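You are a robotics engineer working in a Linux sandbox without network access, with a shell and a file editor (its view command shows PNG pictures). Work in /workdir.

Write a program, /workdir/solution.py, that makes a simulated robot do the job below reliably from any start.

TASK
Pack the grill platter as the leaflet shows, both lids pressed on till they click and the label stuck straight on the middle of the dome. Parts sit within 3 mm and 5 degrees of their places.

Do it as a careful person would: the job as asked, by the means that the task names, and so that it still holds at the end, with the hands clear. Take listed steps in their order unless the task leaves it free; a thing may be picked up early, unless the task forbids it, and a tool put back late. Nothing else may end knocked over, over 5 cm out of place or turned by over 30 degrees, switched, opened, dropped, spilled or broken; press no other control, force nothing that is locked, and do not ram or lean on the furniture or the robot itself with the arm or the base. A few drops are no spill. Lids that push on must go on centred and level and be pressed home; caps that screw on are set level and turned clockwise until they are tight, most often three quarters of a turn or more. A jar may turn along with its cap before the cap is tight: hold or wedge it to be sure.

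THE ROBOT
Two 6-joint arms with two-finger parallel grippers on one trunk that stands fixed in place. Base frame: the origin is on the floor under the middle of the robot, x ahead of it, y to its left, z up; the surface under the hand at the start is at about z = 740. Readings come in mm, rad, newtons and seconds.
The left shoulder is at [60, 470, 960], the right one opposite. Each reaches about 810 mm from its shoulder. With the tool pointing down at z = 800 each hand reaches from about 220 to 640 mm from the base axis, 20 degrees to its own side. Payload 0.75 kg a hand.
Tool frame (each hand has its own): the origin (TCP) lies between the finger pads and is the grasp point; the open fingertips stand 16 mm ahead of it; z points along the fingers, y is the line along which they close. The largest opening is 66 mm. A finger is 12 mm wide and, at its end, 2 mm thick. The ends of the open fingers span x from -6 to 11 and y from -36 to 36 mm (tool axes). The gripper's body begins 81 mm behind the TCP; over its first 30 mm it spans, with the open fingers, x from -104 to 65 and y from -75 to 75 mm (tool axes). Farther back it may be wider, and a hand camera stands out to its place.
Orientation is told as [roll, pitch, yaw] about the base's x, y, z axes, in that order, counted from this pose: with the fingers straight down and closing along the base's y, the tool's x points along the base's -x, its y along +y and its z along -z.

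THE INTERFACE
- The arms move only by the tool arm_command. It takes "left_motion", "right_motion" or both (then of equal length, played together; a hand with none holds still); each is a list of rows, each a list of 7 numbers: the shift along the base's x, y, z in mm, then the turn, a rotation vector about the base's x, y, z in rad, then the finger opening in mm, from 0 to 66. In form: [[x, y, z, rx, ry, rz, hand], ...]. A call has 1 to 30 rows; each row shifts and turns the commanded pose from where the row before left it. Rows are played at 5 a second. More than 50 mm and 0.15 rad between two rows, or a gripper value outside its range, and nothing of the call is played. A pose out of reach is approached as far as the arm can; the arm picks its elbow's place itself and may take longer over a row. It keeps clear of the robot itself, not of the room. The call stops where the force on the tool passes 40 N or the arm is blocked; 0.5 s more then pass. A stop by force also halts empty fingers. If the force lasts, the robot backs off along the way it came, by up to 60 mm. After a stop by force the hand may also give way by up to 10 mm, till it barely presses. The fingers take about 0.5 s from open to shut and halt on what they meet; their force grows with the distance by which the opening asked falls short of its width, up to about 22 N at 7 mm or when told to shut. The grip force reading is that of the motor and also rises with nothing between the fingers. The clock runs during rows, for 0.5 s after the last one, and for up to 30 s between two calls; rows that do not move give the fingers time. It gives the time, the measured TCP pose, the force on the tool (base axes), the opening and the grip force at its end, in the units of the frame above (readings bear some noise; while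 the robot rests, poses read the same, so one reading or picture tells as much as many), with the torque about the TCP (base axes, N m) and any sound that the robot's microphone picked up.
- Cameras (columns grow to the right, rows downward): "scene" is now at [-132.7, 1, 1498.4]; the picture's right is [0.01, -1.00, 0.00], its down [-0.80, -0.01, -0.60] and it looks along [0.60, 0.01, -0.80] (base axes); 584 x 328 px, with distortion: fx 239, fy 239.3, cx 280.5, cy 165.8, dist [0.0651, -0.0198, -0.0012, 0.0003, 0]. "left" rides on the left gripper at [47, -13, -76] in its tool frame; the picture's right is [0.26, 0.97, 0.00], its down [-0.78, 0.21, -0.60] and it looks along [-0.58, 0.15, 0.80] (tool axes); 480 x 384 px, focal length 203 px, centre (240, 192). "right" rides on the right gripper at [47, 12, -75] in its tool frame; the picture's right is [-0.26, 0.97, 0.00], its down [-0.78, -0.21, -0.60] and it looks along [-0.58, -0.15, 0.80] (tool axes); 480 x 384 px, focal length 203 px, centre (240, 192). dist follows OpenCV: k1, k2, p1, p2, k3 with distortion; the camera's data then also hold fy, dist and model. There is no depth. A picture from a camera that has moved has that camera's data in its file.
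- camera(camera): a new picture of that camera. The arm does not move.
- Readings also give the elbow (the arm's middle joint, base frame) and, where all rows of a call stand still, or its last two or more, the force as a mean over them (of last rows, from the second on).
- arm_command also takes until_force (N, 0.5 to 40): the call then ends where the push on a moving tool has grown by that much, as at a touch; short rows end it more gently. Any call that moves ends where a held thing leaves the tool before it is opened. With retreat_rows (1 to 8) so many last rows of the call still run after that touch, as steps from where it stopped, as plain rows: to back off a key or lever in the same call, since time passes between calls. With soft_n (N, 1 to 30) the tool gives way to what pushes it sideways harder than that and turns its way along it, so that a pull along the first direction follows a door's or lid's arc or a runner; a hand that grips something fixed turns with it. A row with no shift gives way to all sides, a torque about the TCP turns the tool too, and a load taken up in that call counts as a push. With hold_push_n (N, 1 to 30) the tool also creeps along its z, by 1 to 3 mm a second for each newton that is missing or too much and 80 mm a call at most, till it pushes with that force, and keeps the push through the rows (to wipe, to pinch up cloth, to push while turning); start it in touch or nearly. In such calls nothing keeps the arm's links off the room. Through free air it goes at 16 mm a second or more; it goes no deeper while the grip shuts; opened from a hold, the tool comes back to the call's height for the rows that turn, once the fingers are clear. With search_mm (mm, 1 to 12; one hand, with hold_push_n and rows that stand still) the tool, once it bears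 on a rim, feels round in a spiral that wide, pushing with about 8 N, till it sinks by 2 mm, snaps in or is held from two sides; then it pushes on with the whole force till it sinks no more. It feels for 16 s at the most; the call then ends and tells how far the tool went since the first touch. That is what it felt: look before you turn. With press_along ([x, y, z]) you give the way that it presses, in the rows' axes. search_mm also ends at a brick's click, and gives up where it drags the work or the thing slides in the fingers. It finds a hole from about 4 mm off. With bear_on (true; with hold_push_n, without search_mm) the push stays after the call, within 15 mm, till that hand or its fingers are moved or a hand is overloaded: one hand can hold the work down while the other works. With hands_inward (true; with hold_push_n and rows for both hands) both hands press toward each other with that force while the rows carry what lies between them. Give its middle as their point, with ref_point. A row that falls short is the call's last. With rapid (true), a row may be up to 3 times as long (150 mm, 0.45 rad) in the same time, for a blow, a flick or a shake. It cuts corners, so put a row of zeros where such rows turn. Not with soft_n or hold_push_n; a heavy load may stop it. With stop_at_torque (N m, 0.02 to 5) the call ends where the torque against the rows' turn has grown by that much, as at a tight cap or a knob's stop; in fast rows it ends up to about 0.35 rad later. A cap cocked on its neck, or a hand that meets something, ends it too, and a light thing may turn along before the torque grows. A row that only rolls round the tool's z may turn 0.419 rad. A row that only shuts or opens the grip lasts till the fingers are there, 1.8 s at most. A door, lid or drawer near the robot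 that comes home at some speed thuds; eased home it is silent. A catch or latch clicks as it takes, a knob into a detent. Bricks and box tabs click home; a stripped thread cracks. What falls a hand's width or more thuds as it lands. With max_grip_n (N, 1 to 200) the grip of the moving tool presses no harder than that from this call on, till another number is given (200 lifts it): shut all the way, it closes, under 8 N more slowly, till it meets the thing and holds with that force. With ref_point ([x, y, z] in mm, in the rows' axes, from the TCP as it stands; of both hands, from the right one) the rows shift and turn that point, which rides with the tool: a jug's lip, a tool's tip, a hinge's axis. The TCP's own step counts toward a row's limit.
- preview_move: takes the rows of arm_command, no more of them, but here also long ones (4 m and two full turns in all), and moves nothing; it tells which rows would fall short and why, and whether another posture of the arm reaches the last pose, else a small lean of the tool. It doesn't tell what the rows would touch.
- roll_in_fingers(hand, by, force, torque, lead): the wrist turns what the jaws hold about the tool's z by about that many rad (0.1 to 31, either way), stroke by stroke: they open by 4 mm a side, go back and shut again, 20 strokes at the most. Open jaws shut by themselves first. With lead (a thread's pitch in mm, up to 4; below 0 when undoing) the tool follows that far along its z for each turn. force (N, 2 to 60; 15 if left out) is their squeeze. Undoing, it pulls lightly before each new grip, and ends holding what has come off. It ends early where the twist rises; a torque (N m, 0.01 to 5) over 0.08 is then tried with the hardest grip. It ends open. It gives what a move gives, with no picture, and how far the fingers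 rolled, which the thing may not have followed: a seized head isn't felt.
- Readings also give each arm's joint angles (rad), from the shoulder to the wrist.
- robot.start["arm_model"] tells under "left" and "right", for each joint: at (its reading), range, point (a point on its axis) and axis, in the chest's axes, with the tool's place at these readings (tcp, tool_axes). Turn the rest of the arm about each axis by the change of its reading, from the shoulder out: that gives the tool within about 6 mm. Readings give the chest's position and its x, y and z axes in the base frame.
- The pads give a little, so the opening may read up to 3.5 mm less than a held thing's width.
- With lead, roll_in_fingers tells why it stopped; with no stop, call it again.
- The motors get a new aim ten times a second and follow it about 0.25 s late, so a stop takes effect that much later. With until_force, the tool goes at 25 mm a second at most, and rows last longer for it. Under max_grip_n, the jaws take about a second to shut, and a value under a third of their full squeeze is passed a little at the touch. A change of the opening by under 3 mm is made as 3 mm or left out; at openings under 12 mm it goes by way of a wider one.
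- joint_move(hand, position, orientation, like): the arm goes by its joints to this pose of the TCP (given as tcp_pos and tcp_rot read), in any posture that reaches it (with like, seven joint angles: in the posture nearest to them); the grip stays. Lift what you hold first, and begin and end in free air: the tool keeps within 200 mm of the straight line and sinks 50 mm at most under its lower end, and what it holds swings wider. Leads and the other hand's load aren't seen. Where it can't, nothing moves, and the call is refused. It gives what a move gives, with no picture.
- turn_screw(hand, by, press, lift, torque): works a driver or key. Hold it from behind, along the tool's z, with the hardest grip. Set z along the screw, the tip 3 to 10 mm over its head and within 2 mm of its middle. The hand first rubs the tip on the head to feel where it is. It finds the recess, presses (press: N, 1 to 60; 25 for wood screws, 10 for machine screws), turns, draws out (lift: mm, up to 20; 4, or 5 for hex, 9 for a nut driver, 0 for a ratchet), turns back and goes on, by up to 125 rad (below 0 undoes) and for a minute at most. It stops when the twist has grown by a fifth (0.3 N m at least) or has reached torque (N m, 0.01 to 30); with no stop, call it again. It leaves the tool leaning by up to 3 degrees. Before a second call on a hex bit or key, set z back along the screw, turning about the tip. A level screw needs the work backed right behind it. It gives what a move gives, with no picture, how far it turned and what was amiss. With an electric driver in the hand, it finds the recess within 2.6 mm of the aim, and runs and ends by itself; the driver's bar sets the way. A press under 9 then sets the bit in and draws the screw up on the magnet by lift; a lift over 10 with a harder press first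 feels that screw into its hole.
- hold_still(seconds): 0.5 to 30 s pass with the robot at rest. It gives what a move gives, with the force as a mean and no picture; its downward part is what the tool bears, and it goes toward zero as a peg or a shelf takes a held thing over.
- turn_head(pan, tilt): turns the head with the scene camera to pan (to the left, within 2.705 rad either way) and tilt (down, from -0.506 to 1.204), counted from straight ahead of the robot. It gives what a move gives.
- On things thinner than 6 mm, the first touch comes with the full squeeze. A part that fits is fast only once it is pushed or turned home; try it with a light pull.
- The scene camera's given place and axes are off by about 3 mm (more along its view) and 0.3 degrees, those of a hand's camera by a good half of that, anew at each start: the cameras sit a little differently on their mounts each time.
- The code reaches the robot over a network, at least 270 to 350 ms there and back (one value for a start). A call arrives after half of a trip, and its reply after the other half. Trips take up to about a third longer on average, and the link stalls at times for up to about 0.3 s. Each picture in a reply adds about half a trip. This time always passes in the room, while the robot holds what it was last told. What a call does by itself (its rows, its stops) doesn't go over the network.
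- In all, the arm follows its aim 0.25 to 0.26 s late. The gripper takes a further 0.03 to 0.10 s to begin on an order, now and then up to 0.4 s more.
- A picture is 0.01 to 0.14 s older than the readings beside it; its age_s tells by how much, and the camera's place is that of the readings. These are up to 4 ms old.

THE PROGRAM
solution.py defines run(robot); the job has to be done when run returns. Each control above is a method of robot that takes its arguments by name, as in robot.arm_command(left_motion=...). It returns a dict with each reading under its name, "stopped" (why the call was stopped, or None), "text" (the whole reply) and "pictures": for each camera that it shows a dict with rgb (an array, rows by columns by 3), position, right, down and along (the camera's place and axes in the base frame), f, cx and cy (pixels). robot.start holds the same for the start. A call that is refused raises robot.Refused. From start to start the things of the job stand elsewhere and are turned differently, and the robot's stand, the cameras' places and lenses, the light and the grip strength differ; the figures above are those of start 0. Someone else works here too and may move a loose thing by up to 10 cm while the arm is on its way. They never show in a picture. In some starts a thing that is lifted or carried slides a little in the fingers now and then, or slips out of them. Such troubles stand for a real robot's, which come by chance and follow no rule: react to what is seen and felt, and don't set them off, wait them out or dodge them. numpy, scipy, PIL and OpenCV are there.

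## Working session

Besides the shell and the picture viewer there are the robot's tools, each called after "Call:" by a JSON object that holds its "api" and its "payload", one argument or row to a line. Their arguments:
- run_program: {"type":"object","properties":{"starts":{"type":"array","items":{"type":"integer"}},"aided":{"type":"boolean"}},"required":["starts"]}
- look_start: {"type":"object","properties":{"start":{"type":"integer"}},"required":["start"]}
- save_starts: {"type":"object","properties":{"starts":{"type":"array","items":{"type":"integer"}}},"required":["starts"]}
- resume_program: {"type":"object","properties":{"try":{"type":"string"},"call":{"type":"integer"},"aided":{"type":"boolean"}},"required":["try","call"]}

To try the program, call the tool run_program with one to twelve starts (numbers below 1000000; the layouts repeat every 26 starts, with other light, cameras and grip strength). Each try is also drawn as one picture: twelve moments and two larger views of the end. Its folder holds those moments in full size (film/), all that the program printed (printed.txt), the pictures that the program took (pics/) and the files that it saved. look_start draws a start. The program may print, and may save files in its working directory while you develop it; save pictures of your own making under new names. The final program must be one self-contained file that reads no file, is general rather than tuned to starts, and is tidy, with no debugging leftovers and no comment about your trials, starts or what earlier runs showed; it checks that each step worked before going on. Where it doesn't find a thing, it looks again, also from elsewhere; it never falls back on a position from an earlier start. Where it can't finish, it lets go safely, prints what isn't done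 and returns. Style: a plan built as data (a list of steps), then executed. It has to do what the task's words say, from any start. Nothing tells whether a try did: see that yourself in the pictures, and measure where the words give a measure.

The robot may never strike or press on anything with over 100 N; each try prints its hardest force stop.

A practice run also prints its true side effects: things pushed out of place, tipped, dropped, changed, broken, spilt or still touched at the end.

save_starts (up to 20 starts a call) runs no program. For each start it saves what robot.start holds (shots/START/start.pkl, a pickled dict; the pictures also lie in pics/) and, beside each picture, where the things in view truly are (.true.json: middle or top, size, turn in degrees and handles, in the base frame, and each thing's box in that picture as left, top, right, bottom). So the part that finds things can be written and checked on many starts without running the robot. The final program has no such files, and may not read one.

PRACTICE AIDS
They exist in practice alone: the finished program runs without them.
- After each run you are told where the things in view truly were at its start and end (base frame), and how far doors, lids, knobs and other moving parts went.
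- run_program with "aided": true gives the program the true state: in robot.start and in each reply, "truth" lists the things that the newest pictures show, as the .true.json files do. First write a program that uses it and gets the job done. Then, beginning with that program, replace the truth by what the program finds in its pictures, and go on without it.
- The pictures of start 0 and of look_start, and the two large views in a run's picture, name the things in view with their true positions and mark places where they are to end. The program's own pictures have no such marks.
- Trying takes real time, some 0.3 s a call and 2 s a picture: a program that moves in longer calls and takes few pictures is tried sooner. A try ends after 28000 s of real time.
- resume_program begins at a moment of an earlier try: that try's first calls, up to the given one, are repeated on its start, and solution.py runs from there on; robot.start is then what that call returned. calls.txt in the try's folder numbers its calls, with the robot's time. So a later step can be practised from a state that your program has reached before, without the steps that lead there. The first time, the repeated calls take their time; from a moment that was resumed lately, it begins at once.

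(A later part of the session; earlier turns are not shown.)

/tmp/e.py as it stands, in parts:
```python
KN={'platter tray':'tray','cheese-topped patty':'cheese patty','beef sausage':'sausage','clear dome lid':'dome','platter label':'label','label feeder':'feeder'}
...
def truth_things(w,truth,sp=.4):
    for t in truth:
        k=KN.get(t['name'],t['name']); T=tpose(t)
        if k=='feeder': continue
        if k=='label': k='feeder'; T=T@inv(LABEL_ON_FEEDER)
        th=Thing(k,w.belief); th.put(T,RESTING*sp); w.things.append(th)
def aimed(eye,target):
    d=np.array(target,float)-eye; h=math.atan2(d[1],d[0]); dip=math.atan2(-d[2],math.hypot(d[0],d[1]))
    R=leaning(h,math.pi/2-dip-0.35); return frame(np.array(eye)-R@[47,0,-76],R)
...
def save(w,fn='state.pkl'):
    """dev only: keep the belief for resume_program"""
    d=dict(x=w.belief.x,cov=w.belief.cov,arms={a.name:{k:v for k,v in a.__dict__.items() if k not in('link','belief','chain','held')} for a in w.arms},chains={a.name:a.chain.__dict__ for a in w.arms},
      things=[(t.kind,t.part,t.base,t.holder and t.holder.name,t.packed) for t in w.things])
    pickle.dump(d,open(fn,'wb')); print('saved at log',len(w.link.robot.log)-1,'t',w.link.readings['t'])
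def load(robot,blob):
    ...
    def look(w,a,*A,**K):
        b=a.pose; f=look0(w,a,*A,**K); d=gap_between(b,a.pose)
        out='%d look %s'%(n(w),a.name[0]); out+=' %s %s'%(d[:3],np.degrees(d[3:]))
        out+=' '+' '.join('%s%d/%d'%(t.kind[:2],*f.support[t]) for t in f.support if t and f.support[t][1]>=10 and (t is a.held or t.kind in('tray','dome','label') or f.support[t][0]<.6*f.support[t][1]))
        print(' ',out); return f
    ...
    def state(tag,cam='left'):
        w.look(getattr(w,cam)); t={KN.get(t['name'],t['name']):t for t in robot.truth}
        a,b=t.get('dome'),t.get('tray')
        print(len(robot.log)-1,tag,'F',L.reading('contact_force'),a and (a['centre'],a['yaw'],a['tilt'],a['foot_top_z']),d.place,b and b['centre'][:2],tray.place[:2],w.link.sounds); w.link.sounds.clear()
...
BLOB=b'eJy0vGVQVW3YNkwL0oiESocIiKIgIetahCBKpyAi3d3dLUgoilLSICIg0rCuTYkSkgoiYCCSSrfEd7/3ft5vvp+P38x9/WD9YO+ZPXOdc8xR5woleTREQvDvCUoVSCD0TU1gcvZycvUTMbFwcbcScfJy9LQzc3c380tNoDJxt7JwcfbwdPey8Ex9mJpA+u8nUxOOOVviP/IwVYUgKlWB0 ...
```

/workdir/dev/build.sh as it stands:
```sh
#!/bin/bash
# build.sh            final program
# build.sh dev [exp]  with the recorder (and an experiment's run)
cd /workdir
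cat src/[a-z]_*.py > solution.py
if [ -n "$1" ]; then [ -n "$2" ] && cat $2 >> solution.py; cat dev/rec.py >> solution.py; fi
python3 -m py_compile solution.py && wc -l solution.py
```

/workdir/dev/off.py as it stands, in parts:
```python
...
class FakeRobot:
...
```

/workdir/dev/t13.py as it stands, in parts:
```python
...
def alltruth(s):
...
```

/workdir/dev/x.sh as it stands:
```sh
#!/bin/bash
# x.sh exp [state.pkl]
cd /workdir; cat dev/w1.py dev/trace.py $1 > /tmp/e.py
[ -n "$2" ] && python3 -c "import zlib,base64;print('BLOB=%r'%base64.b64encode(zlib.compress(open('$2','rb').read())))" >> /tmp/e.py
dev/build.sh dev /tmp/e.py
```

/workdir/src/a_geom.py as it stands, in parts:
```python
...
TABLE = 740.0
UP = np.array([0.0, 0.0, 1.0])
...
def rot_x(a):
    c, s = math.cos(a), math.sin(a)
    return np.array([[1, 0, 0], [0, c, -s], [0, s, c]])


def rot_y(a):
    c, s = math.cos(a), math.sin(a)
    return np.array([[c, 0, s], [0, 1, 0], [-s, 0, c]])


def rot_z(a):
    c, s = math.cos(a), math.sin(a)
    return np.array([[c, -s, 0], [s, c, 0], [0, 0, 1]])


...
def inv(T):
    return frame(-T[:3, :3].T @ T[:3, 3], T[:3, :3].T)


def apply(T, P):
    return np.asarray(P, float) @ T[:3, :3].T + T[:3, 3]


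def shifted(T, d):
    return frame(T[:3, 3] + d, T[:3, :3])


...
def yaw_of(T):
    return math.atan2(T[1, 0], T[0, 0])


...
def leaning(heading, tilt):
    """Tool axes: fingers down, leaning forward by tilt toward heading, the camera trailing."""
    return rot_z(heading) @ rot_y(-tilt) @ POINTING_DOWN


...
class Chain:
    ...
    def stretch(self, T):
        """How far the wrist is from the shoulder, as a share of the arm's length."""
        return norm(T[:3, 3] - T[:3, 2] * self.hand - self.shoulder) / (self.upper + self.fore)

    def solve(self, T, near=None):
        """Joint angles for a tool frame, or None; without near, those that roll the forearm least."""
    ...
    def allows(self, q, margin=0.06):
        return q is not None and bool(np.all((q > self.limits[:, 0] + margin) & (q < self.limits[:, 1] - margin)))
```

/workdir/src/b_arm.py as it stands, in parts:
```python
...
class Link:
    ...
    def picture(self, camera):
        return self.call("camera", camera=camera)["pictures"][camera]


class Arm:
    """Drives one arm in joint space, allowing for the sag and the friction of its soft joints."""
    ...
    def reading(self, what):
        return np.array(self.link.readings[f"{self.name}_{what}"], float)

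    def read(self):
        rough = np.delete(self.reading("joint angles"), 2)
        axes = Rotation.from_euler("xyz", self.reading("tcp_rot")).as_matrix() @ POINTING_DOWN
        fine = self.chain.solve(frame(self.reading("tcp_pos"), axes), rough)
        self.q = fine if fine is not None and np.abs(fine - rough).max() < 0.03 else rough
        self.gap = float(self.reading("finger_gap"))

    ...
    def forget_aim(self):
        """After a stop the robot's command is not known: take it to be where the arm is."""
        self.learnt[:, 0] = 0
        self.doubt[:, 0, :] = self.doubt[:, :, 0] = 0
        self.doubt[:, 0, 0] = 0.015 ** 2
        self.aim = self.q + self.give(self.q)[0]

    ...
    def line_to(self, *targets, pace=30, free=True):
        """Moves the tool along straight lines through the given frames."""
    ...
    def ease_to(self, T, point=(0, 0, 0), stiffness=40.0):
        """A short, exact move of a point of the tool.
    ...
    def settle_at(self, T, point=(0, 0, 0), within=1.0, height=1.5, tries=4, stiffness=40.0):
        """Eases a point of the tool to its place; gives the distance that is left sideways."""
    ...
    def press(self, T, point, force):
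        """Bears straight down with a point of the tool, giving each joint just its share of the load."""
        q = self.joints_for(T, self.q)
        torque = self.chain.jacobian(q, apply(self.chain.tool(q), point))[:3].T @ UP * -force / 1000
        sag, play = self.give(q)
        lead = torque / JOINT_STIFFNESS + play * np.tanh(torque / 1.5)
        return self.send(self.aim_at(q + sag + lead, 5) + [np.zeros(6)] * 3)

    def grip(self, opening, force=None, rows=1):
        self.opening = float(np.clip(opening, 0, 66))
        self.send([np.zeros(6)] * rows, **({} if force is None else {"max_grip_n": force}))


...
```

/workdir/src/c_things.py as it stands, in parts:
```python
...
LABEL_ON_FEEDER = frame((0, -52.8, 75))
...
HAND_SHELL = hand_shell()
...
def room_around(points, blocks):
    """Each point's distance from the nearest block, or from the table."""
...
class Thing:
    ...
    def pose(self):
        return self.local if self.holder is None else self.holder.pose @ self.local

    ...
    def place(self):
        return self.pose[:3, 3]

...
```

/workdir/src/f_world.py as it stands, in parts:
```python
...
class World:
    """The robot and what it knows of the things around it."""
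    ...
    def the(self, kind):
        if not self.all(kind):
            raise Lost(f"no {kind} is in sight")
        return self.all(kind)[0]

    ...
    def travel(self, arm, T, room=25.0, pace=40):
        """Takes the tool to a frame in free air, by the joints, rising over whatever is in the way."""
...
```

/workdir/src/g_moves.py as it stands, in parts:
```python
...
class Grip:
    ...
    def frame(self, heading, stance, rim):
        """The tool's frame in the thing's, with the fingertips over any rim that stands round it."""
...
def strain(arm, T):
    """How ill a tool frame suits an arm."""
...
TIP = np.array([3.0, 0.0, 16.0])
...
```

Call:
{"api": "resume_program", "payload": {
  "try": "runs/025_start11",
  "call": 35,
  "aided": true
}}

```text
start 11: the program ran to its end; ended at 157 s after 36 calls; force stops 2, the hardest at 41 N; side effects: none; picture: runs/026_start11/film.png
truly, at the start (base frame, mm): platter tray middle [519.0, 38.0, 753.0], turned -90.0 degrees; plain patty middle [341.0, -219.0, 757.0], turned -88.0 degrees; cheese-topped patty middle [431.0, -216.0, 758.0], turned -88.0 degrees; plain patty middle [344.0, -304.0, 757.0], turned -88.0 degrees; cheese-topped patty middle [434.0, -301.0, 758.0], turned -88.0 degrees; plain patty middle [348.0, -389.0, 757.0], turned -88.0 degrees; cheese-topped patty middle [437.0, -385.0, 758.0], turned -88.0 degrees; beef sausage middle [307.0, 152.0, 759.0], turned -91.0 degrees; beef sausage middle [306.0, 12.0, 759.0], turned -91.0 degrees; beef sausage middle [357.0, 151.0, 759.0], turned -91.0 degrees; beef sausage middle [356.0, 11.0, 759.0], turned -91.0 degrees; butter cup middle [549.0, -192.0, 756.0], turned -86.0 degrees; platter label middle [542.0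, -336.0, 815.0], turned -83.0 degrees; cup lid middle [644.0, -207.0, 745.0], turned -102.0 degrees; clear dome lid middle [503.0, 411.0, 771.0], turned 0.0 degrees; sausage board middle [332.0, 81.0, 744.0], turned -91.0 degrees
truly, at the end (base frame, mm): platter tray middle [521.0, 37.0, 753.0], turned -89.0 degrees; plain patty middle [341.0, -219.0, 757.0], turned -88.0 degrees; cheese-topped patty middle [431.0, -216.0, 758.0], turned -88.0 degrees; plain patty middle [344.0, -304.0, 757.0], turned -88.0 degrees; cheese-topped patty middle [434.0, -301.0, 758.0], turned -88.0 degrees; plain patty middle [348.0, -389.0, 757.0], turned -88.0 degrees; cheese-topped patty middle [437.0, -385.0, 758.0], turned -88.0 degrees; beef sausage middle [307.0, 152.0, 759.0], turned -91.0 degrees; beef sausage middle [306.0, 12.0, 759.0], turned -91.0 degrees; beef sausage middle [357.0, 151.0, 759.0], turned -91.0 degrees; beef sausage middle [356.0, 11.0, 759.0], turned -91.0 degrees; butter cup middle [549.0, -192.0, 756.0], turned -86.0 degrees; platter label middle [542.0, -336.0, 815.0], turned -83.0 degrees; cup lid middle [644.0, -207.0, 745.0], turned -102.0 degrees; clear dome lid middle [521.0, 37.0, 789.0], turned 90.0 degrees; sausage board middle [332.0, 81.0, 744.0], turned -91.0 degrees
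2 start F [ -3.1   2.6  -1.9] ([522.0, 40.0, 801.0], 91.0, 0, [769.0, 832.0]) [520.8  38.6 767.0] [519.0, 38.0] [519.2  38.2] []
7 32 F [ -3.4   2.6  -1.4] ([521.0, 40.0, 805.0], 91.0, 1, [772.0, 839.0]) [519.7  39.1 770.9] [519.0, 38.0] [519.2  38.2] []
9 19 F [  2.0  -2.6  -0.2] ([521.0, 40.0, 795.0], 91.0, 1, [761.0, 829.0]) [520.5  38.5 759.8] [519.0, 38.0] [519.2  38.2] []
12 free F [  5.1  -5.7   1.9] ([519.0, 38.0, 790.0], 90.0, 0, [759.0, 821.0]) [521.7  35.3 759.8] [519.0, 38.0] [519.2  38.2] []
left 26.999999999999996
16 above F [ -0.1   0.4   0.1] ([519.0, 38.0, 790.0], 90.0, 0, [759.0, 821.0]) [518.6  38.7 759.8] [519.0, 38.0] [519.3  38.2] []
20 above F [  1.1  -1.7  -0.3] ([519.0, 38.0, 790.0], 90.0, 0, [759.0, 821.0]) [518.4  39.4 759.8] [519.0, 38.0] [519.3  38.2] []
None 22 press 3 tip [  0.7   2.8  68.8] F [ -5.2   4.8   5.8] ([519.0, 38.0, 790.0], 90.0, 0, [759.0, 821.0]) [518.3  39.8 759.8] [519.0, 38.0] [519.3  38.2] []
None 24 press 6 tip [  0.7   2.6  68.6] F [ -3.5   3.4  13.6] ([519.0, 38.0, 790.0], 90.0, 0, [759.0, 821.0]) [518.2  40.1 759.8] [519.0, 38.0] [519.3  38.2] []
None 26 press 10 tip [  1.0   2.4  68.1] F [ -0.8   1.8  20.7] ([520.0, 38.0, 790.0], 90.0, 0, [759.0, 821.0]) [518.2  40.3 759.8] [519.0, 38.0] [519.3  38.2] []
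None 28 press 15 tip [  0.4   2.1  67.1] F [ -2.9   2.2  27.9] ([519.0, 38.0, 789.0], 90.0, 0, [758.0, 820.0]) [518.2  40.6 759.8] [519.0, 38.0] [519.3  38.2] ['heard: snap']
None 30 press 20 tip [  0.3   2.2  67.6] F [ -5.4   6.2  32.0] ([519.0, 38.0, 789.0], 90.0, 0, [758.0, 820.0]) [518.1  40.9 759.8] [519.0, 38.0] [519.3  38.2] []
stopped in row 7 (left hand): the force on the tool passed its limit at 40 N (the readings are from after the stop); the commanded pose is now the measured one 32 press 25 tip [  0.3   2.7  68.0] F [  2.8  -1.5   1.5] ([520.0, 38.0, 789.0], 90.0, 0, [758.0, 820.0]) [518.1  41.1 759.8] [520.0, 38.0] [519.2  38.3] []
stopped in row 22 (left hand): the force on the tool passed its limit at 41 N (the readings are from after the stop); the commanded pose is now the measured one 34 press 30 tip [  0.1   3.1  67.6] F [  2.0  -2.1   4.4] ([521.0, 37.0, 789.0], 90.0, 0, [758.0, 820.0]) [518.1  41.3 759.8] [521.0, 37.0] [519.2  38.3] []
36 end F [ -4.4   2.5  -0.8] ([521.0, 37.0, 789.0], 90.0, 0, [758.0, 820.0]) [518.2  41.2 759.8] [521.0, 37.0] [519.2  38.3] []
saved at log 36 t 156.6
```

```bash
cd /workdir
tail -2 runs/026_start11/calls.txt; cat > dev/t26.py <<'E'
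import sys; A=sys.argv[1:]; __name__='x'
exec(open('dev/t13.py').read())
def pinch(corner,heading,pitch,flip):
    R=leaning(math.pi/2+heading,math.pi/2-pitch)@rot_z(flip*math.pi/2); return frame(np.array(corner,float)-R@TIP,R)
for s in map(int,A):
    st=pickle.load(open(f'shots/{s}/start.pkl','rb')); w=World(FakeRobot(st)); truth_things(w,alltruth(s)); tray=w.the('tray'); a=w.right
    if s==int(A[0]): print(a.chain.upper,a.chain.fore,a.chain.hand,np.degrees(a.chain.crank))
    w.things=[t for t in w.things if t.kind in('tray','feeder') or 'board' in t.kind]
    goal=tray.pose@frame([0,0,64]); res=None
    for sh in range(0,200,5):
        for hd in(0,15,30,45,60,75,90):
            for p in(15,20,25,30,35):
                T=shifted(goal,[-sh*.2,-sh,0])@pinch((32,-24,3),math.radians(hd),math.radians(p),1)
                q=a.chain.solve(T)
                if a.chain.allows(q,.04) and a.chain.stretch(T)<.985:
                    S=apply(inv(shifted(tray.pose,[-sh*.2,-sh,0]))@T,HAND_SHELL); bl=np.array([(0,0,0,165,125,22,TABLE+30,0),(0,0,0,150,110,15,TABLE+64,0),(99,0,0,12,38,2,TABLE+80,0)])
                    room=room_around(S+UP*TABLE,bl).min()
                    if room>4: res=res or (sh,hd,p,round(room),np.degrees(q).round())
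        if res: break
    print(s,tray.place[:2],res)
E
python3 dev/t26.py $(seq 0 25)
```

```text
70 156.6 s arm_command
71 157.0 s camera
305.8305740111672 299.99234990246003 199.81914322706922 11.22725516727994
0 [523.0 217.0] (45, 30, 30, 5, array([ 62.0,  66.0,  46.0, -67.0,  28.0, 170.0]))
1 [514.0 201.0] (30, 30, 30, 5, array([ 63.0,  66.0,  46.0, -68.0,  30.0, 172.0]))
2 [504.0 217.0] (30, 30, 30, 5, array([ 63.0,  68.0,  43.0, -65.0,  29.0, 168.0]))
3 [541.0 189.0] (35, 30, 30, 5, array([ 60.0,  66.0,  45.0, -67.0,  30.0, 172.0]))
4 [499.0 105.0] (0, 0, 25, 17, array([ 67.0,  66.0,  49.0, -76.0,  56.0, -165.0]))
5 [521.0 183.0] (10, 30, 30, 5, array([ 61.0,  67.0,  43.0, -65.0,  28.0, 167.0]))
6 [497.0 217.0] (30, 30, 30, 5, array([ 64.0,  67.0,  45.0, -67.0,  29.0, 170.0]))
7 [490.0 220.0] (35, 30, 35, 9, array([ 65.0,  68.0,  40.0, -53.0,  36.0, 159.0]))
8 [501.0 214.0] (40, 30, 35, 9, array([ 65.0,  68.0,  39.0, -54.0,  38.0, 162.0]))
9 [512.0 194.0] (20, 30, 30, 5, array([ 63.0,  67.0,  44.0, -66.0,  31.0, 171.0]))
10 [493.0 200.0] (15, 30, 30, 5, array([ 65.0,  68.0,  43.0, -66.0,  33.0, 171.0]))
11 [519.0  38.0] (0, 0, 20, 10, array([ 64.0,  59.0,  68.0, -89.0,  58.0, -148.0]))
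12 [516.0 217.0] (45, 30, 30, 5, array([ 63.0,  67.0,  44.0, -67.0,  32.0, 172.0]))
13 [549.0 156.0] (5, 30, 30, 5, array([ 59.0,  67.0,  43.0, -65.0,  28.0, 168.0]))
14 [518.0  58.0] (0, 0, 20, 10, array([ 65.0,  63.0,  59.0, -84.0,  60.0, -153.0]))
15 [523.0 202.0] (50, 30, 35, 9, array([ 63.0,  66.0,  43.0, -57.0,  38.0, 165.0]))
16 [513.0 187.0] (25, 30, 35, 9, array([ 63.0,  66.0,  42.0, -55.0,  36.0, 162.0]))
17 [497.0 219.0] (35, 30, 30, 5, array([ 64.0,  66.0,  46.0, -68.0,  30.0, 172.0]))
18 [529.0 204.0] (25, 30, 30, 5, array([ 59.0,  67.0,  44.0, -60.0,  21.0, 159.0]))
19 [503.0 197.0] (5, 30, 30, 5, array([ 61.0,  67.0,  44.0, -62.0,  23.0, 162.0]))
20 [493.0 200.0] (15, 30, 30, 5, array([ 65.0,  68.0,  43.0, -66.0,  33.0, 171.0]))
21 [514.0 106.0] (0, 15, 20, 6, array([ 64.0,  62.0,  63.0,  84.0, -45.0,  29.0]))
22 [493.0 201.0] (20, 30, 35, 9, array([ 64.0,  67.0,  40.0, -53.0,  35.0, 159.0]))
23 [516.0 201.0] (40, 30, 35, 9, array([ 63.0,  67.0,  42.0, -55.0,  37.0, 163.0]))
24 [497.0 205.0] (20, 30, 30, 5, array([ 64.0,  67.0,  43.0, -66.0,  32.0, 170.0]))
25 [504.0 202.0] (30, 30, 35, 9, array([ 64.0,  67.0,  41.0, -54.0,  36.0, 161.0]))
```

```bash
cd /workdir; cat > dev/lab.py <<'E'
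def pinch(corner,heading,pitch,flip=1):
    R=leaning(math.pi/2+math.radians(heading),math.pi/2-math.radians(pitch))@rot_z(flip*math.pi/2); return frame(np.array(corner,float)-R@TIP,R)
def lstate(w,tag,*cams):
    robot=w.link.robot
    for c in cams: w.link.picture(c)
    t={KN.get(t['name'],t['name']):t for t in robot.truth}; l=t.get('label'); d=t.get('dome')
    print(len(robot.log)-1,tag,'FR',w.right.reading('contact_force'),'FL',w.left.reading('contact_force'),l and (l['centre'],l['yaw'],l['tilt'],l['foot_top_z']),d and d['centre'][:2],w.link.sounds or ''); w.link.sounds.clear()
    return l
E
cat > dev/exp12.py <<'E'
def run(robot):
    w=load(robot,BLOB); L,R=w.left,w.right; TL=w.the('feeder').pose@LABEL_ON_FEEDER
    L.grip(66); R.grip(20)
    w.travel(R,TL@pinch((32,-90,40),0,20)); w.look(R)
    w.travel(L,aimed(apply(TL,[-290,-90,130]),apply(TL,[0,0,-20]))); w.look(L)
    R.line_to(TL@pinch((32,-55,3),0,20),pace=15); w.look(R)
    G=TL@pinch((32,-24,3),0,20); R.line_to(G,pace=8); R.settle_at(G,TIP); R.grip(0,200,rows=3); lstate(w,'shut','right','left')
    G=R.pose
    for a,up in ((20,4),(35,6),(50,10),(60,16),(60,26),(60,40),(50,60),(20,80),(0,90)):
        H=TL@frame([14.2,0,up])@frame(R=rot_y(-math.radians(a)))@frame([-14.2,0,0])@inv(TL)
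        R.line_to(H@G,pace=8); lstate(w,'%d %d'%(a,up),'right','left')
    save(w)
E
cat dev/lab.py dev/exp12.py > /tmp/x.py; dev/x.sh /tmp/x.py runs/026_start11/state.pkl
```

```text
1498 solution.py
```

Call:
{"api": "resume_program", "payload": {
  "try": "runs/026_start11",
  "call": 71,
  "aided": true
}}

```text
start 11: the program ran to its end; ended at 236 s after 44 calls; force stops 2, the hardest at 41 N; side effects: platter label is still touched; picture: runs/027_start11/film.png
truly, at the start (base frame, mm): platter tray middle [519.0, 38.0, 753.0], turned -90.0 degrees; plain patty middle [341.0, -219.0, 757.0], turned -88.0 degrees; cheese-topped patty middle [431.0, -216.0, 758.0], turned -88.0 degrees; plain patty middle [344.0, -304.0, 757.0], turned -88.0 degrees; cheese-topped patty middle [434.0, -301.0, 758.0], turned -88.0 degrees; plain patty middle [348.0, -389.0, 757.0], turned -88.0 degrees; cheese-topped patty middle [437.0, -385.0, 758.0], turned -88.0 degrees; beef sausage middle [307.0, 152.0, 759.0], turned -91.0 degrees; beef sausage middle [306.0, 12.0, 759.0], turned -91.0 degrees; beef sausage middle [357.0, 151.0, 759.0], turned -91.0 degrees; beef sausage middle [356.0, 11.0, 759.0], turned -91.0 degrees; butter cup middle [549.0, -192.0, 756.0], turned -86.0 degrees; platter label middle [542.0, -336.0, 815.0], turned -83.0 degrees; cup lid middle [644.0, -207.0, 745.0], turned -102.0 degrees; clear dome lid middle [503.0, 411.0, 771.0], turned 0.0 degrees; sausage board middle [332.0, 81.0, 744.0], turned -91.0 degrees
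truly, at the end (base frame, mm): platter tray middle [521.0, 37.0, 753.0], turned -89.0 degrees; plain patty middle [341.0, -219.0, 757.0], turned -88.0 degrees; cheese-topped patty middle [431.0, -216.0, 758.0], turned -88.0 degrees; plain patty middle [344.0, -304.0, 757.0], turned -88.0 degrees; cheese-topped patty middle [434.0, -301.0, 758.0], turned -88.0 degrees; plain patty middle [348.0, -389.0, 757.0], turned -88.0 degrees; cheese-topped patty middle [437.0, -385.0, 758.0], turned -88.0 degrees; beef sausage middle [307.0, 152.0, 759.0], turned -91.0 degrees; beef sausage middle [306.0, 12.0, 759.0], turned -91.0 degrees; beef sausage middle [357.0, 151.0, 759.0], turned -91.0 degrees; beef sausage middle [356.0, 11.0, 759.0], turned -91.0 degrees; butter cup middle [549.0, -192.0, 756.0], turned -86.0 degrees; platter label middle [540.0, -335.0, 897.0], turned -80.0 degrees; cup lid middle [644.0, -207.0, 745.0], turned -102.0 degrees; clear dome lid middle [521.0, 37.0, 789.0], turned 90.0 degrees; label feeder middle [589.0, -330.0, 777.0], turned -83.0 degrees
17 shut FR [  0.8   0.3   0.9] FL [ -1.0   1.7   0.3] ([542.0, -336.0, 819.0], -83.0, 0, [815.0, 824.0]) [521.0, 37.0] 
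20 20 4 FR [  1.1   0.3  -1.9] FL [ -1.0   1.0   0.4] ([542.0, -334.0, 824.0], -83.0, 1, [815.0, 834.0]) [521.0, 37.0] 
23 35 6 FR [ -3.5  -0.6   1.1] FL [ -1.5   1.8   1.0] ([541.0, -334.0, 830.0], -83.0, 14, [815.0, 845.0]) [521.0, 37.0] 
26 50 10 FR [  0.6  -0.7  -0.9] FL [ -1.3   1.6  -0.2] ([541.0, -333.0, 834.0], -84.0, 21, [815.0, 854.0]) [521.0, 37.0] 
29 60 16 FR [ -0.4   0.5  -2.9] FL [ -0.4   0.4   0.4] ([541.0, -330.0, 838.0], -84.0, 32, [815.0, 860.0]) [521.0, 37.0] 
32 60 26 FR [ -0.3  -0.1  -1.4] FL [ -0.4   1.3  -0.3] ([543.0, -332.0, 843.0], -84.0, 36, [815.0, 871.0]) [521.0, 37.0] 
35 60 40 FR [  1.1  -0.9  -1.5] FL [ -0.2   0.2  -0.4] ([544.0, -339.0, 850.0], -86.0, 49, [815.0, 884.0]) [521.0, 37.0] 
38 50 60 FR [  0.1  -0.6  -1.0] FL [ -1.2   0.3   0.6] ([542.0, -350.0, 860.0], -81.0, 58, [817.0, 903.0]) [521.0, 37.0] 
41 20 80 FR [  0.3  -1.5  -0.8] FL [ -0.9   0.0   0.0] ([540.0, -341.0, 880.0], -80.0, 37, [849.0, 911.0]) [521.0, 37.0] 
44 0 90 FR [ -1.1  -0.1  -0.2] FL [ -0.6   1.0   0.2] ([540.0, -335.0, 898.0], -80.0, 28, [878.0, 917.0]) [521.0, 37.0] 
saved at log 44 t 234.7
```

```bash
cd /workdir; python3 dev/pic.py 027 4 0.75 17 26 35 38 41 44 16 43
```

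```text
(no output)
```

View /workdir/pics/m.png

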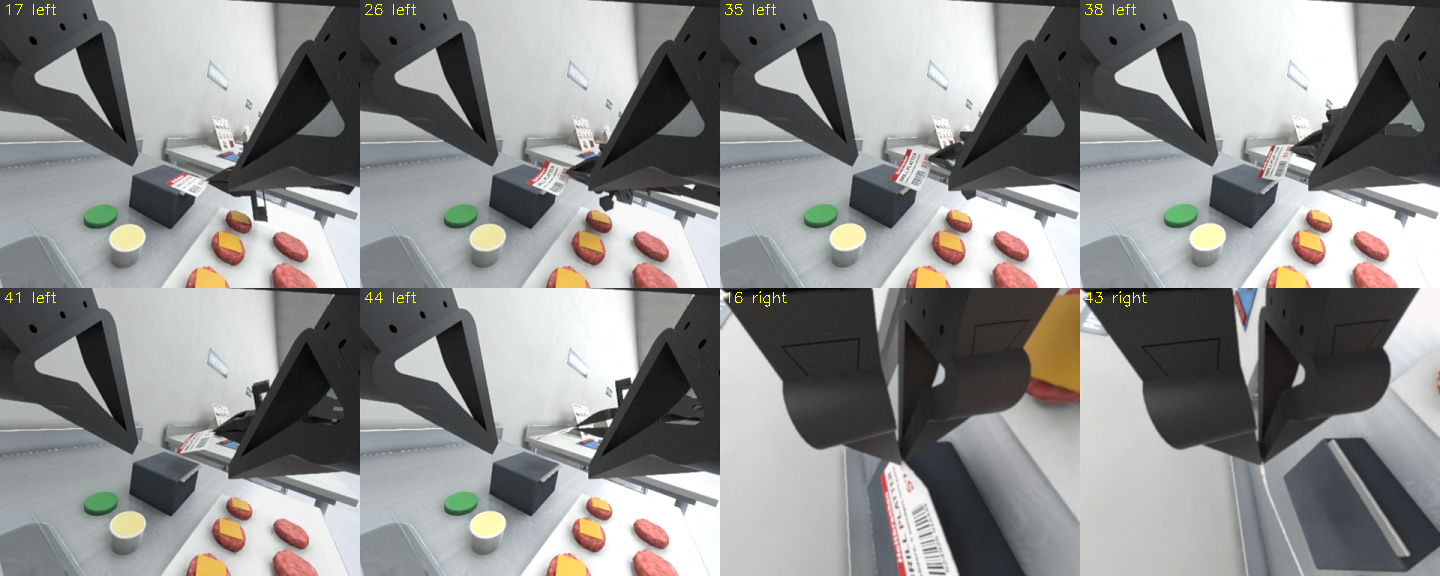

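```bash
cd /workdir; cat > dev/exp13.py <<'E'
def run(robot):
    w=load(robot,BLOB); L,R=w.left,w.right; D=frame([521,37,740+18+46],rot_z(math.radians(-89)))
    w.things=[t for t in w.things if t.kind!='dome']
    def at(z,p=25,back=0):
        y=35-(math.sqrt(59**2-z*z) if z>30 else np.interp(z,[5,30],[57.8,50.8])) if z<40 else -16
        return D@pinch((32,y-back,z),0,p)
    w.travel(L,aimed(apply(D,[-190,-40,110]),apply(D,[0,0,-10]))); w.look(L)
    R.line_to(shifted(R.pose,[-40,0,0]),at(70)); w.look(R)
    R.line_to(at(40),pace=12); R.settle_at(at(40),TIP); lstate(w,'40','right','left'); save(w)
    for z in(30,22,15,9,5):
        R.ease_to(at(z),TIP); lstate(w,'%d %s'%(z,apply(inv(D)@R.pose,TIP)),'right','left')
    R.opening=12; R.ease_to(at(9),TIP); lstate(w,'open %.1f %s'%(R.gap,apply(inv(D)@R.pose,TIP)),'right','left')
    for b in(5,10,20,40):
        R.ease_to(at(9,back=b),TIP); lstate(w,'back %d %s'%(b,apply(inv(D)@R.pose,TIP)),'right','left')
E
cat dev/lab.py dev/exp13.py > /tmp/x.py; dev/x.sh /tmp/x.py runs/027_start11/state.pkl; tail -1 runs/027_start11/calls.txt
```

```text
1500 solution.py
115 235.5 s camera
```

Call:
{"api": "resume_program", "payload": {
  "try": "runs/027_start11",
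  "call": 115,
  "aided": true
}}

```text
start 11: the program ran to its end; ended at 287 s after 39 calls; force stops 0; side effects: platter label is still touched; picture: runs/028_start11/film.png
truly, at the start (base frame, mm): platter tray middle [519.0, 38.0, 753.0], turned -90.0 degrees; plain patty middle [341.0, -219.0, 757.0], turned -88.0 degrees; cheese-topped patty middle [431.0, -216.0, 758.0], turned -88.0 degrees; plain patty middle [344.0, -304.0, 757.0], turned -88.0 degrees; cheese-topped patty middle [434.0, -301.0, 758.0], turned -88.0 degrees; plain patty middle [348.0, -389.0, 757.0], turned -88.0 degrees; cheese-topped patty middle [437.0, -385.0, 758.0], turned -88.0 degrees; beef sausage middle [307.0, 152.0, 759.0], turned -91.0 degrees; beef sausage middle [306.0, 12.0, 759.0], turned -91.0 degrees; beef sausage middle [357.0, 151.0, 759.0], turned -91.0 degrees; beef sausage middle [356.0, 11.0, 759.0], turned -91.0 degrees; butter cup middle [549.0, -192.0, 756.0], turned -86.0 degrees; platter label middle [542.0, -336.0, 815.0], turned -83.0 degrees; cup lid middle [644.0, -207.0, 745.0], turned -102.0 degrees; clear dome lid middle [503.0, 411.0, 771.0], turned 0.0 degrees; sausage board middle [332.0, 81.0, 744.0], turned -91.0 degrees
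truly, at the end (base frame, mm): platter tray middle [515.0, 36.0, 753.0], turned -90.0 degrees; plain patty middle [341.0, -219.0, 757.0], turned -88.0 degrees; cheese-topped patty middle [431.0, -216.0, 758.0], turned -88.0 degrees; plain patty middle [344.0, -304.0, 757.0], turned -88.0 degrees; cheese-topped patty middle [434.0, -301.0, 758.0], turned -88.0 degrees; cheese-topped patty middle [437.0, -385.0, 758.0], turned -88.0 degrees; beef sausage middle [307.0, 152.0, 759.0], turned -91.0 degrees; beef sausage middle [306.0, 12.0, 759.0], turned -91.0 degrees; beef sausage middle [357.0, 151.0, 759.0], turned -91.0 degrees; beef sausage middle [356.0, 11.0, 759.0], turned -91.0 degrees; butter cup middle [549.0, -192.0, 756.0], turned -86.0 degrees; platter label middle [492.0, 31.0, 807.0], turned -92.0 degrees; cup lid middle [644.0, -207.0, 745.0], turned -102.0 degrees; clear dome lid middle [515.0, 36.0, 789.0], turned 90.0 degrees; sausage board middle [332.0, 81.0, 744.0], turned -91.0 degrees; patty board middle [389.0, -302.0, 744.0], turned -88.0 degrees
9 40 FR [  2.0   2.9  -0.4] FL [ -1.1  -0.3   0.1] ([526.0, 35.0, 830.0], -86.0, 33, [808.0, 852.0]) [521.0, 37.0] 
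saved at log 9 t 254.6
12 30 [ 32.8 -16.9  28.3] FR [ -2.0  -2.8  -0.1] FL [ -0.1   0.7   0.1] ([527.0, 35.0, 821.0], -88.0, 29, [803.0, 839.0]) [521.0, 37.0] 
15 22 [ 31.9 -17.9  21.7] FR [  0.1  -1.3  -0.4] FL [ -0.8   0.3  -1.5] ([526.0, 36.0, 818.0], -89.0, 23, [803.0, 832.0]) [521.0, 37.0] 
18 15 [ 31.4 -20.5  15.6] FR [  0.0   1.8  -0.8] FL [ -0.4  -0.4   0.3] ([524.0, 37.0, 814.0], -88.0, 16, [803.0, 826.0]) [521.0, 37.0] 
21 9 [ 31.1 -21.6   7.4] FR [  0.3   0.0   0.1] FL [ -0.2   0.1   0.1] ([524.0, 37.0, 810.0], -88.0, 7, [803.0, 818.0]) [521.0, 37.0] 
24 5 [ 31.9 -22.6   5.7] FR [  0.2  -0.9  -0.1] FL [ -0.8   0.0   0.1] ([523.0, 36.0, 810.0], -88.0, 4, [803.0, 816.0]) [521.0, 37.0] 
27 open 12.0 [ 31.2 -20.6   9.4] FR [  0.3   0.8  -0.1] FL [  0.0   0.5  -0.8] ([523.0, 37.0, 809.0], -88.0, 6, [803.0, 815.0]) [521.0, 37.0] 
30 back 5 [ 32.8 -26.7   8.8] FR [ -1.0  -1.7   0.3] FL [  0.2   0.3  -0.2] ([518.0, 35.0, 809.0], -89.0, 6, [803.0, 814.0]) [521.0, 37.0] 
33 back 10 [ 32.0 -31.4   9.4] FR [  1.1   1.4  -0.6] FL [ -0.1   0.5  -0.3] ([514.0, 35.0, 809.0], -90.0, 6, [803.0, 815.0]) [521.0, 37.0] 
36 back 20 [ 32.6 -41.6   7.7] FR [ -0.4  -1.8  -0.4] FL [ -0.5   0.2  -0.3] ([505.0, 34.0, 808.0], -92.0, 5, [803.0, 813.0]) [521.0, 37.0] 
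39 back 40 [ 33.5 -61.6   7.9] FR [  0.0  -0.8   0.0] FL [  0.6   0.7  -0.2] ([492.0, 31.0, 807.0], -92.0, 3, [803.0, 810.0]) [515.0, 36.0]
```

```bash
cd /workdir; python3 dev/pic.py 028 4 1.5 c120,150,240,180 9 15 24 27 30 33 36 39 8 14 23 26 29 32 35 38
```

```text
(no output)
```

View /workdir/pics/m.png

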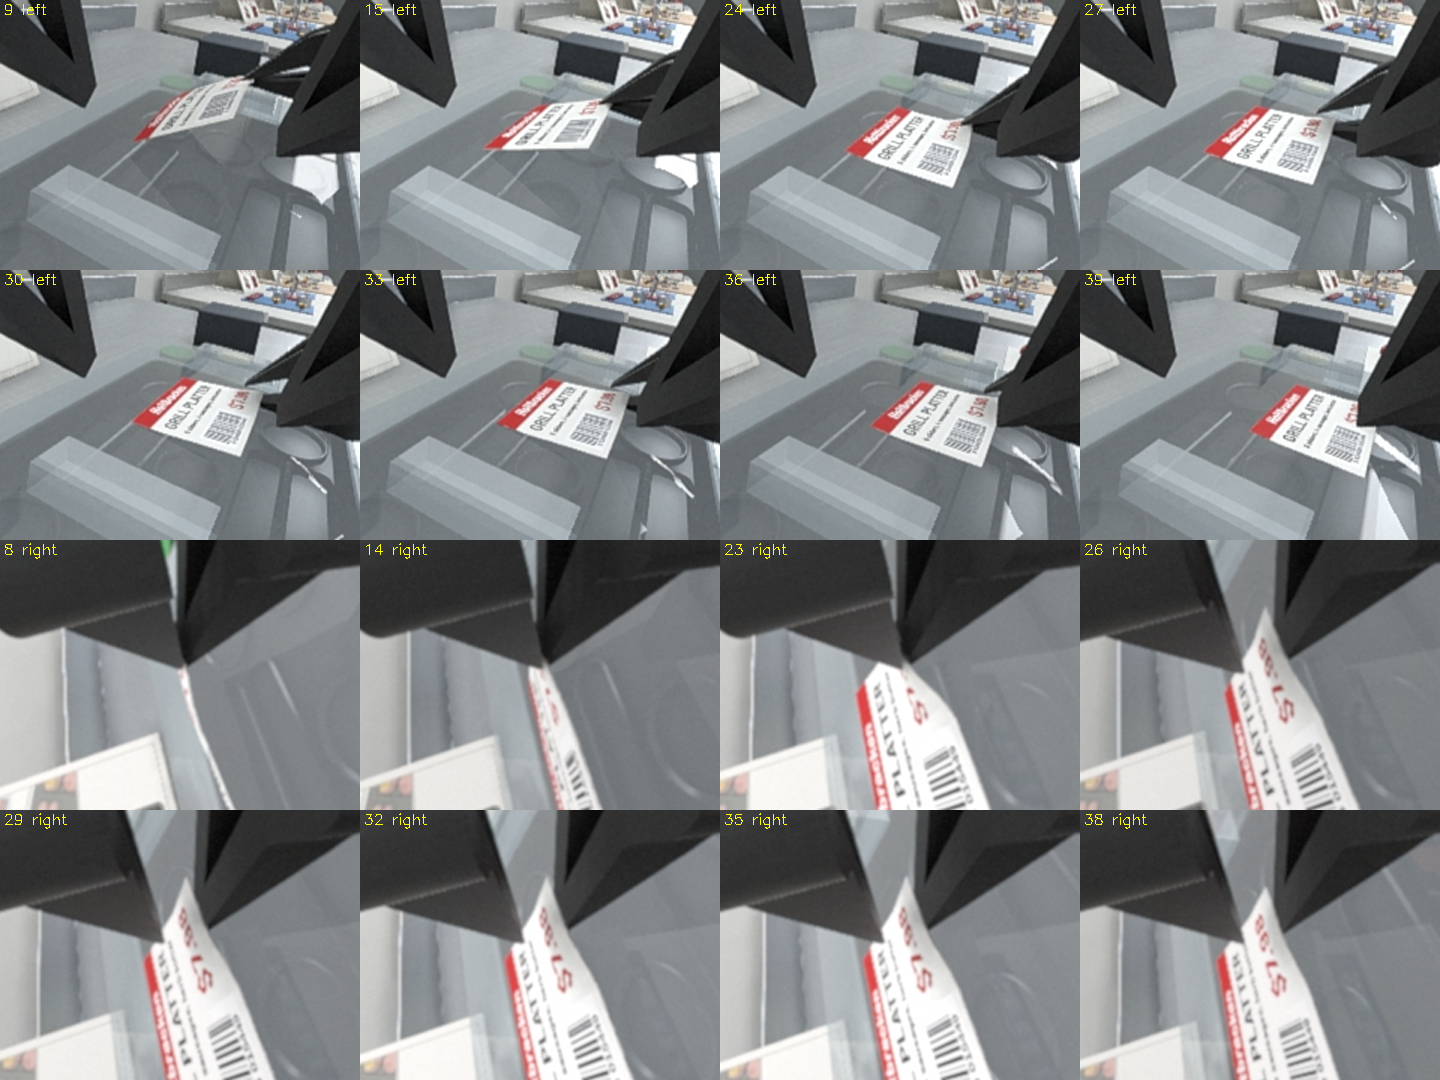

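```bash
cd /workdir
cat > dev/exp14.py <<'E'
def run(robot):
    w=load(robot,BLOB); L,R=w.left,w.right; D=frame([521,37,803],rot_z(math.radians(-89)))
    def at(z,p,back=0): return D@pinch((32,-11.7-12.3*math.cos(math.radians(p))-back,12.3*math.sin(math.radians(p))+z),0,p)
    def st(tag): lstate(w,'%s %s'%(tag,apply(inv(D)@R.pose,TIP)),'right','left')
    R.line_to(at(8,25),at(5,45),pace=10); R.settle_at(at(3,45),TIP); st('45')
    for f in(0.5,2,4):
        R.press(at(0,45),TIP,f); st('press %s'%f)
    R.forget_aim(); R.opening=12; R.ease_to(at(4,45),TIP); st('open')
    for b in(5,10,20,35):
        R.ease_to(at(4,45,back=b),TIP); st('back %d'%b)
E
cat dev/lab.py dev/exp14.py > /tmp/x.py; dev/x.sh /tmp/x.py runs/028_start11/state.pkl
```

```text
1496 solution.py
```

Call:
{"api": "resume_program", "payload": {
  "try": "runs/028_start11",
  "call": 124,
  "aided": true
}}

```text
start 11: the program ran to its end; ended at 297 s after 32 calls; force stops 0; side effects: none; picture: runs/029_start11/film.png
truly, at the start (base frame, mm): platter tray middle [519.0, 38.0, 753.0], turned -90.0 degrees; plain patty middle [341.0, -219.0, 757.0], turned -88.0 degrees; cheese-topped patty middle [431.0, -216.0, 758.0], turned -88.0 degrees; plain patty middle [344.0, -304.0, 757.0], turned -88.0 degrees; cheese-topped patty middle [434.0, -301.0, 758.0], turned -88.0 degrees; plain patty middle [348.0, -389.0, 757.0], turned -88.0 degrees; cheese-topped patty middle [437.0, -385.0, 758.0], turned -88.0 degrees; beef sausage middle [307.0, 152.0, 759.0], turned -91.0 degrees; beef sausage middle [306.0, 12.0, 759.0], turned -91.0 degrees; beef sausage middle [357.0, 151.0, 759.0], turned -91.0 degrees; beef sausage middle [356.0, 11.0, 759.0], turned -91.0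 degrees; butter cup middle [549.0, -192.0, 756.0], turned -86.0 degrees; platter label middle [542.0, -336.0, 815.0], turned -83.0 degrees; cup lid middle [644.0, -207.0, 745.0], turned -102.0 degrees; clear dome lid middle [503.0, 411.0, 771.0], turned 0.0 degrees; sausage board middle [332.0, 81.0, 744.0], turned -91.0 degrees
truly, at the end (base frame, mm): platter tray middle [504.0, 34.0, 753.0], turned -90.0 degrees; plain patty middle [341.0, -219.0, 757.0], turned -88.0 degrees; cheese-topped patty middle [431.0, -216.0, 758.0], turned -88.0 degrees; plain patty middle [344.0, -304.0, 757.0], turned -88.0 degrees; cheese-topped patty middle [434.0, -301.0, 758.0], turned -88.0 degrees; plain patty middle [348.0, -389.0, 757.0], turned -88.0 degrees; cheese-topped patty middle [437.0, -385.0, 758.0], turned -88.0 degrees; beef sausage middle [307.0, 152.0, 759.0], turned -91.0 degrees; beef sausage middle [306.0, 12.0, 759.0], turned -91.0 degrees; beef sausage middle [357.0, 151.0, 759.0], turned -91.0 degrees; beef sausage middle [356.0, 11.0, 759.0], turned -91.0 degrees; butter cup middle [549.0, -192.0, 756.0], turned -86.0 degrees; platter label middle [506.0, 31.0, 804.0], turned -90.0 degrees; cup lid middle [644.0, -207.0, 745.0], turned -102.0 degrees; clear dome lid middle [504.0, 34.0, 789.0], turned 90.0 degrees; sausage board middle [332.0, 81.0, 744.0], turned -91.0 degrees
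8 45 [ 32.2 -20.7  10.8] FR [ -3.0  -3.2  -0.5] FL [  0.0   1.4  -0.4] ([522.0, 36.0, 813.0], -89.0, 1, [804.0, 822.0]) [520.0, 38.0] 
11 press 0.5 [ 31.9 -19.3  11.7] FR [  0.2   0.3   0.2] FL [  0.1   0.1  -0.6] ([523.0, 36.0, 813.0], -90.0, 1, [804.0, 822.0]) [521.0, 38.0] 
14 press 2 [ 32.0 -19.7   9.1] FR [ -1.9   2.2   3.8] FL [  0.6   0.5  -1.1] ([523.0, 35.0, 812.0], -89.0, 0, [803.0, 820.0]) [521.0, 38.0] 
17 press 4 [ 32.1 -19.7   8.8] FR [ -1.2  -0.4   9.0] FL [  0.5  -0.9   0.5] ([523.0, 36.0, 812.0], -89.0, 0, [803.0, 820.0]) [521.0, 38.0] 
20 open [ 34.7 -22.4   4.8] FR [ -1.4  -1.8   4.0] FL [  0.1   0.1   0.0] ([522.0, 33.0, 808.0], -89.0, 0, [803.0, 812.0]) [520.0, 35.0] 
23 back 5 [ 34.9 -24.8   4.7] FR [ -0.6  -1.7   3.3] FL [  0.5  -0.6  -0.1] ([520.0, 33.0, 808.0], -90.0, 0, [803.0, 812.0]) [518.0, 35.0] 
26 back 10 [ 32.7 -31.5   9.2] FR [ -0.9  -0.5   1.5] FL [ -0.8   1.0   0.1] ([520.0, 33.0, 806.0], -90.0, 0, [803.0, 810.0]) [518.0, 35.0] 
29 back 20 [ 34.5 -40.9   4.9] FR [ -2.0  -4.8   1.5] FL [  0.4   1.1   0.2] ([514.0, 32.0, 804.0], -90.0, 0, [803.0, 804.0]) [512.0, 34.0] 
32 back 35 [ 34.0 -55.8   5.2] FR [  0.3  -0.4   0.5] FL [  0.5  -0.2  -0.2] ([506.0, 31.0, 804.0], -90.0, 0, [803.0, 804.0]) [504.0, 34.0]
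```

```bash
cd /workdir
cat > dev/t27.py <<'E'
import sys; A=sys.argv[1:]; __name__='x'
exec(open('dev/t13.py').read()); exec(open('dev/lab.py').read())
for s in map(int,A):
    st=pickle.load(open(f'shots/{s}/start.pkl','rb')); w=World(FakeRobot(st)); truth_things(w,alltruth(s)); tray=w.the('tray'); L,R=w.arms
    D=tray.pose@frame([0,0,63]); out='%2d'%s
    for flip in(1,-1):
        T=D@pinch((-27,0,11),-90,43,flip); q=L.chain.solve(T); out+=' | %6.1f %s'%(strain(L,T),np.degrees(q).round().astype(int) if q is not None else None)
    TL=w.the('feeder').pose@LABEL_ON_FEEDER; out+=' y%4.0f'%np.degrees(yaw_of(TL))
    for flip in(1,-1):
        G=TL@pinch((32,-24,3),0,20,flip); H=TL@frame([14.2,0,40])@frame(R=rot_y(-1.05))@frame([-14.2,0,0])@inv(TL)@G
        out+=' | '+' '.join('%.0f'%strain(R,T) for T in(G,H))+' %s'%np.degrees(R.chain.solve(G)[3:]).round().astype(int)
    print(out)
for z in(880,940):
  for fl,fr in itertools.product((1,-1),(1,-1)):
    H=frame([470,0,z],rot_z(math.radians(-45))@rot_x(-.3)@rot_y(.3)); a,b=H@pinch((-31,0,0),-90,0,fl),H@pinch((32,-24,0),0,0,fr)
    print(z,fl,fr,'%.1f %.1f'%(strain(L,a),strain(R,b)),np.degrees(L.chain.solve(a)).round(),np.degrees(R.chain.solve(b)).round(),(inv(H)@a@L.lens)[:3,3],(inv(H)@b@R.lens)[:3,3])
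E
python3 dev/t27.py 0 1 3 4 7 9 11 13 14 15 18 21 24
```

```text
 0 |    1.3 [  9  38  93  59  57 152] |    0.0 [  8  39  91  59  57 -27] y -73 | 0 0 [ 24 -49  80] | 0 1000 [  25  -49 -100]
 1 |    1.3 [ 11  38  93  59  57 152] |    0.0 [ 10  39  91  59  57 -27] y-103 | 0 2 [ 79 -50  41] | 1 1 [  80  -50 -140]
 3 |    1.4 [ 11  44  82  56  60 157] |    0.0 [ 11  45  80  56  61 -22] y-103 | 0 1 [ 82 -55  45] | 1 0 [  83  -55 -137]
 4 |    1.6 [ 23  39  92  65  46 160] |    0.0 [ 23  39  91  65  46 -19] y -96 | 0 0 [ 63 -40  49] | 1 1 [  64  -40 -133]
 7 |    1.1 [  9  35 100  61  56 148] |    0.0 [  9  35  99  60  56 -32] y -88 | 0 0 [ 54 -49  65] | 0 3 [  55  -49 -116]
 9 |    1.3 [ 11  38  93  60  56 153] |    0.0 [ 11  39  91  59  57 -26] y -64 | 0 0 [ -1 -54  90] | 0 2 [  1 -54 -90]
11 | 1000.0 [ 28  48  73  58  49 172] |    0.0 [28 49 71 57 50 -7] y -83 | 0 0 [  9 -58  88] | 0 2 [ 11 -58 -92]
13 |    1.6 [ 15  46  78  56  58 162] |    0.0 [ 15  47  76  56  59 -18] y -82 | 0 0 [ 24 -32  74] | 0 3 [  26  -32 -107]
14 |    2.9 [ 26  47  76  58  51 169] |    0.0 [ 26  48  74  58  52 -10] y -62 | 0 0 [-43 -41 115] | 0 1 [-42 -41 -66]
15 |    1.3 [ 10  42  84  55  63 153] |    0.0 [ 10  43  82  54  64 -26] y-110 | 0 3 [ 89 -59  38] | 0 2 [-90  59  37]
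18 |    1.3 [ 11  37  96  64  51 154] |    0.0 [ 10  38  94  63  51 -25] y -96 | 0 0 [ 74 -48  44] | 1 1 [  75  -48 -137]
21 |    1.7 [ 22  42  86  61  50 162] |    0.0 [ 22  43  84  61  51 -17] y-110 | 0 3 [ 86 -54  37] | 1 2 [  87  -55 -144]
24 |    1.2 [ 11  35  99  62  55 150] |    0.0 [ 10  36  97  61  55 -29] y -86 | 0 0 [ 52 -47  64] | 0 2 [  53  -47 -117]
880 1 1 0.1 0.3 [ 49.0  31.0 112.0  -3.0 -36.0 -70.0] [ 46.0  32.0 111.0   2.0 -36.0 106.0] [-121.1  43.4 -12.7] [-12.0 -115.6  13.3]
880 1 -1 0.1 0.1 [ 49.0  31.0 112.0  -3.0 -36.0 -70.0] [ 47.0  32.0 111.0   4.0 -36.0 -75.0] [-121.1  43.4 -12.7] [ 76.0 -115.6 -13.3]
880 -1 1 0.4 0.3 [ 48.0  31.0 112.0  -4.0 -36.0 111.0] [ 46.0  32.0 111.0   2.0 -36.0 106.0] [-121.1 -43.4  12.7] [-12.0 -115.6  13.3]
880 -1 -1 0.4 0.1 [ 48.0  31.0 112.0  -4.0 -36.0 111.0] [ 47.0  32.0 111.0   4.0 -36.0 -75.0] [-121.1 -43.4  12.7] [ 76.0 -115.6 -13.3]
940 1 1 0.2 0.4 [ 49.0  22.0 111.0  -4.0 -27.0 -69.0] [ 46.0  24.0 111.0   3.0 -27.0 105.0] [-121.1  43.4 -12.7] [-12.0 -115.6  13.3]
940 1 -1 0.2 0.2 [ 49.0  22.0 111.0  -4.0 -27.0 -69.0] [ 47.0  24.0 110.0   5.0 -27.0 -76.0] [-121.1  43.4 -12.7] [ 76.0 -115.6 -13.3]
940 -1 1 0.5 0.4 [ 48.0  22.0 111.0  -5.0 -27.0 112.0] [ 46.0  24.0 111.0   3.0 -27.0 105.0] [-121.1 -43.4  12.7] [-12.0 -115.6  13.3]
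940 -1 -1 0.5 0.2 [ 48.0  22.0 111.0  -5.0 -27.0 112.0] [ 47.0  24.0 110.0   5.0 -27.0 -76.0] [-121.1 -43.4  12.7] [ 76.0 -115.6 -13.3]
```

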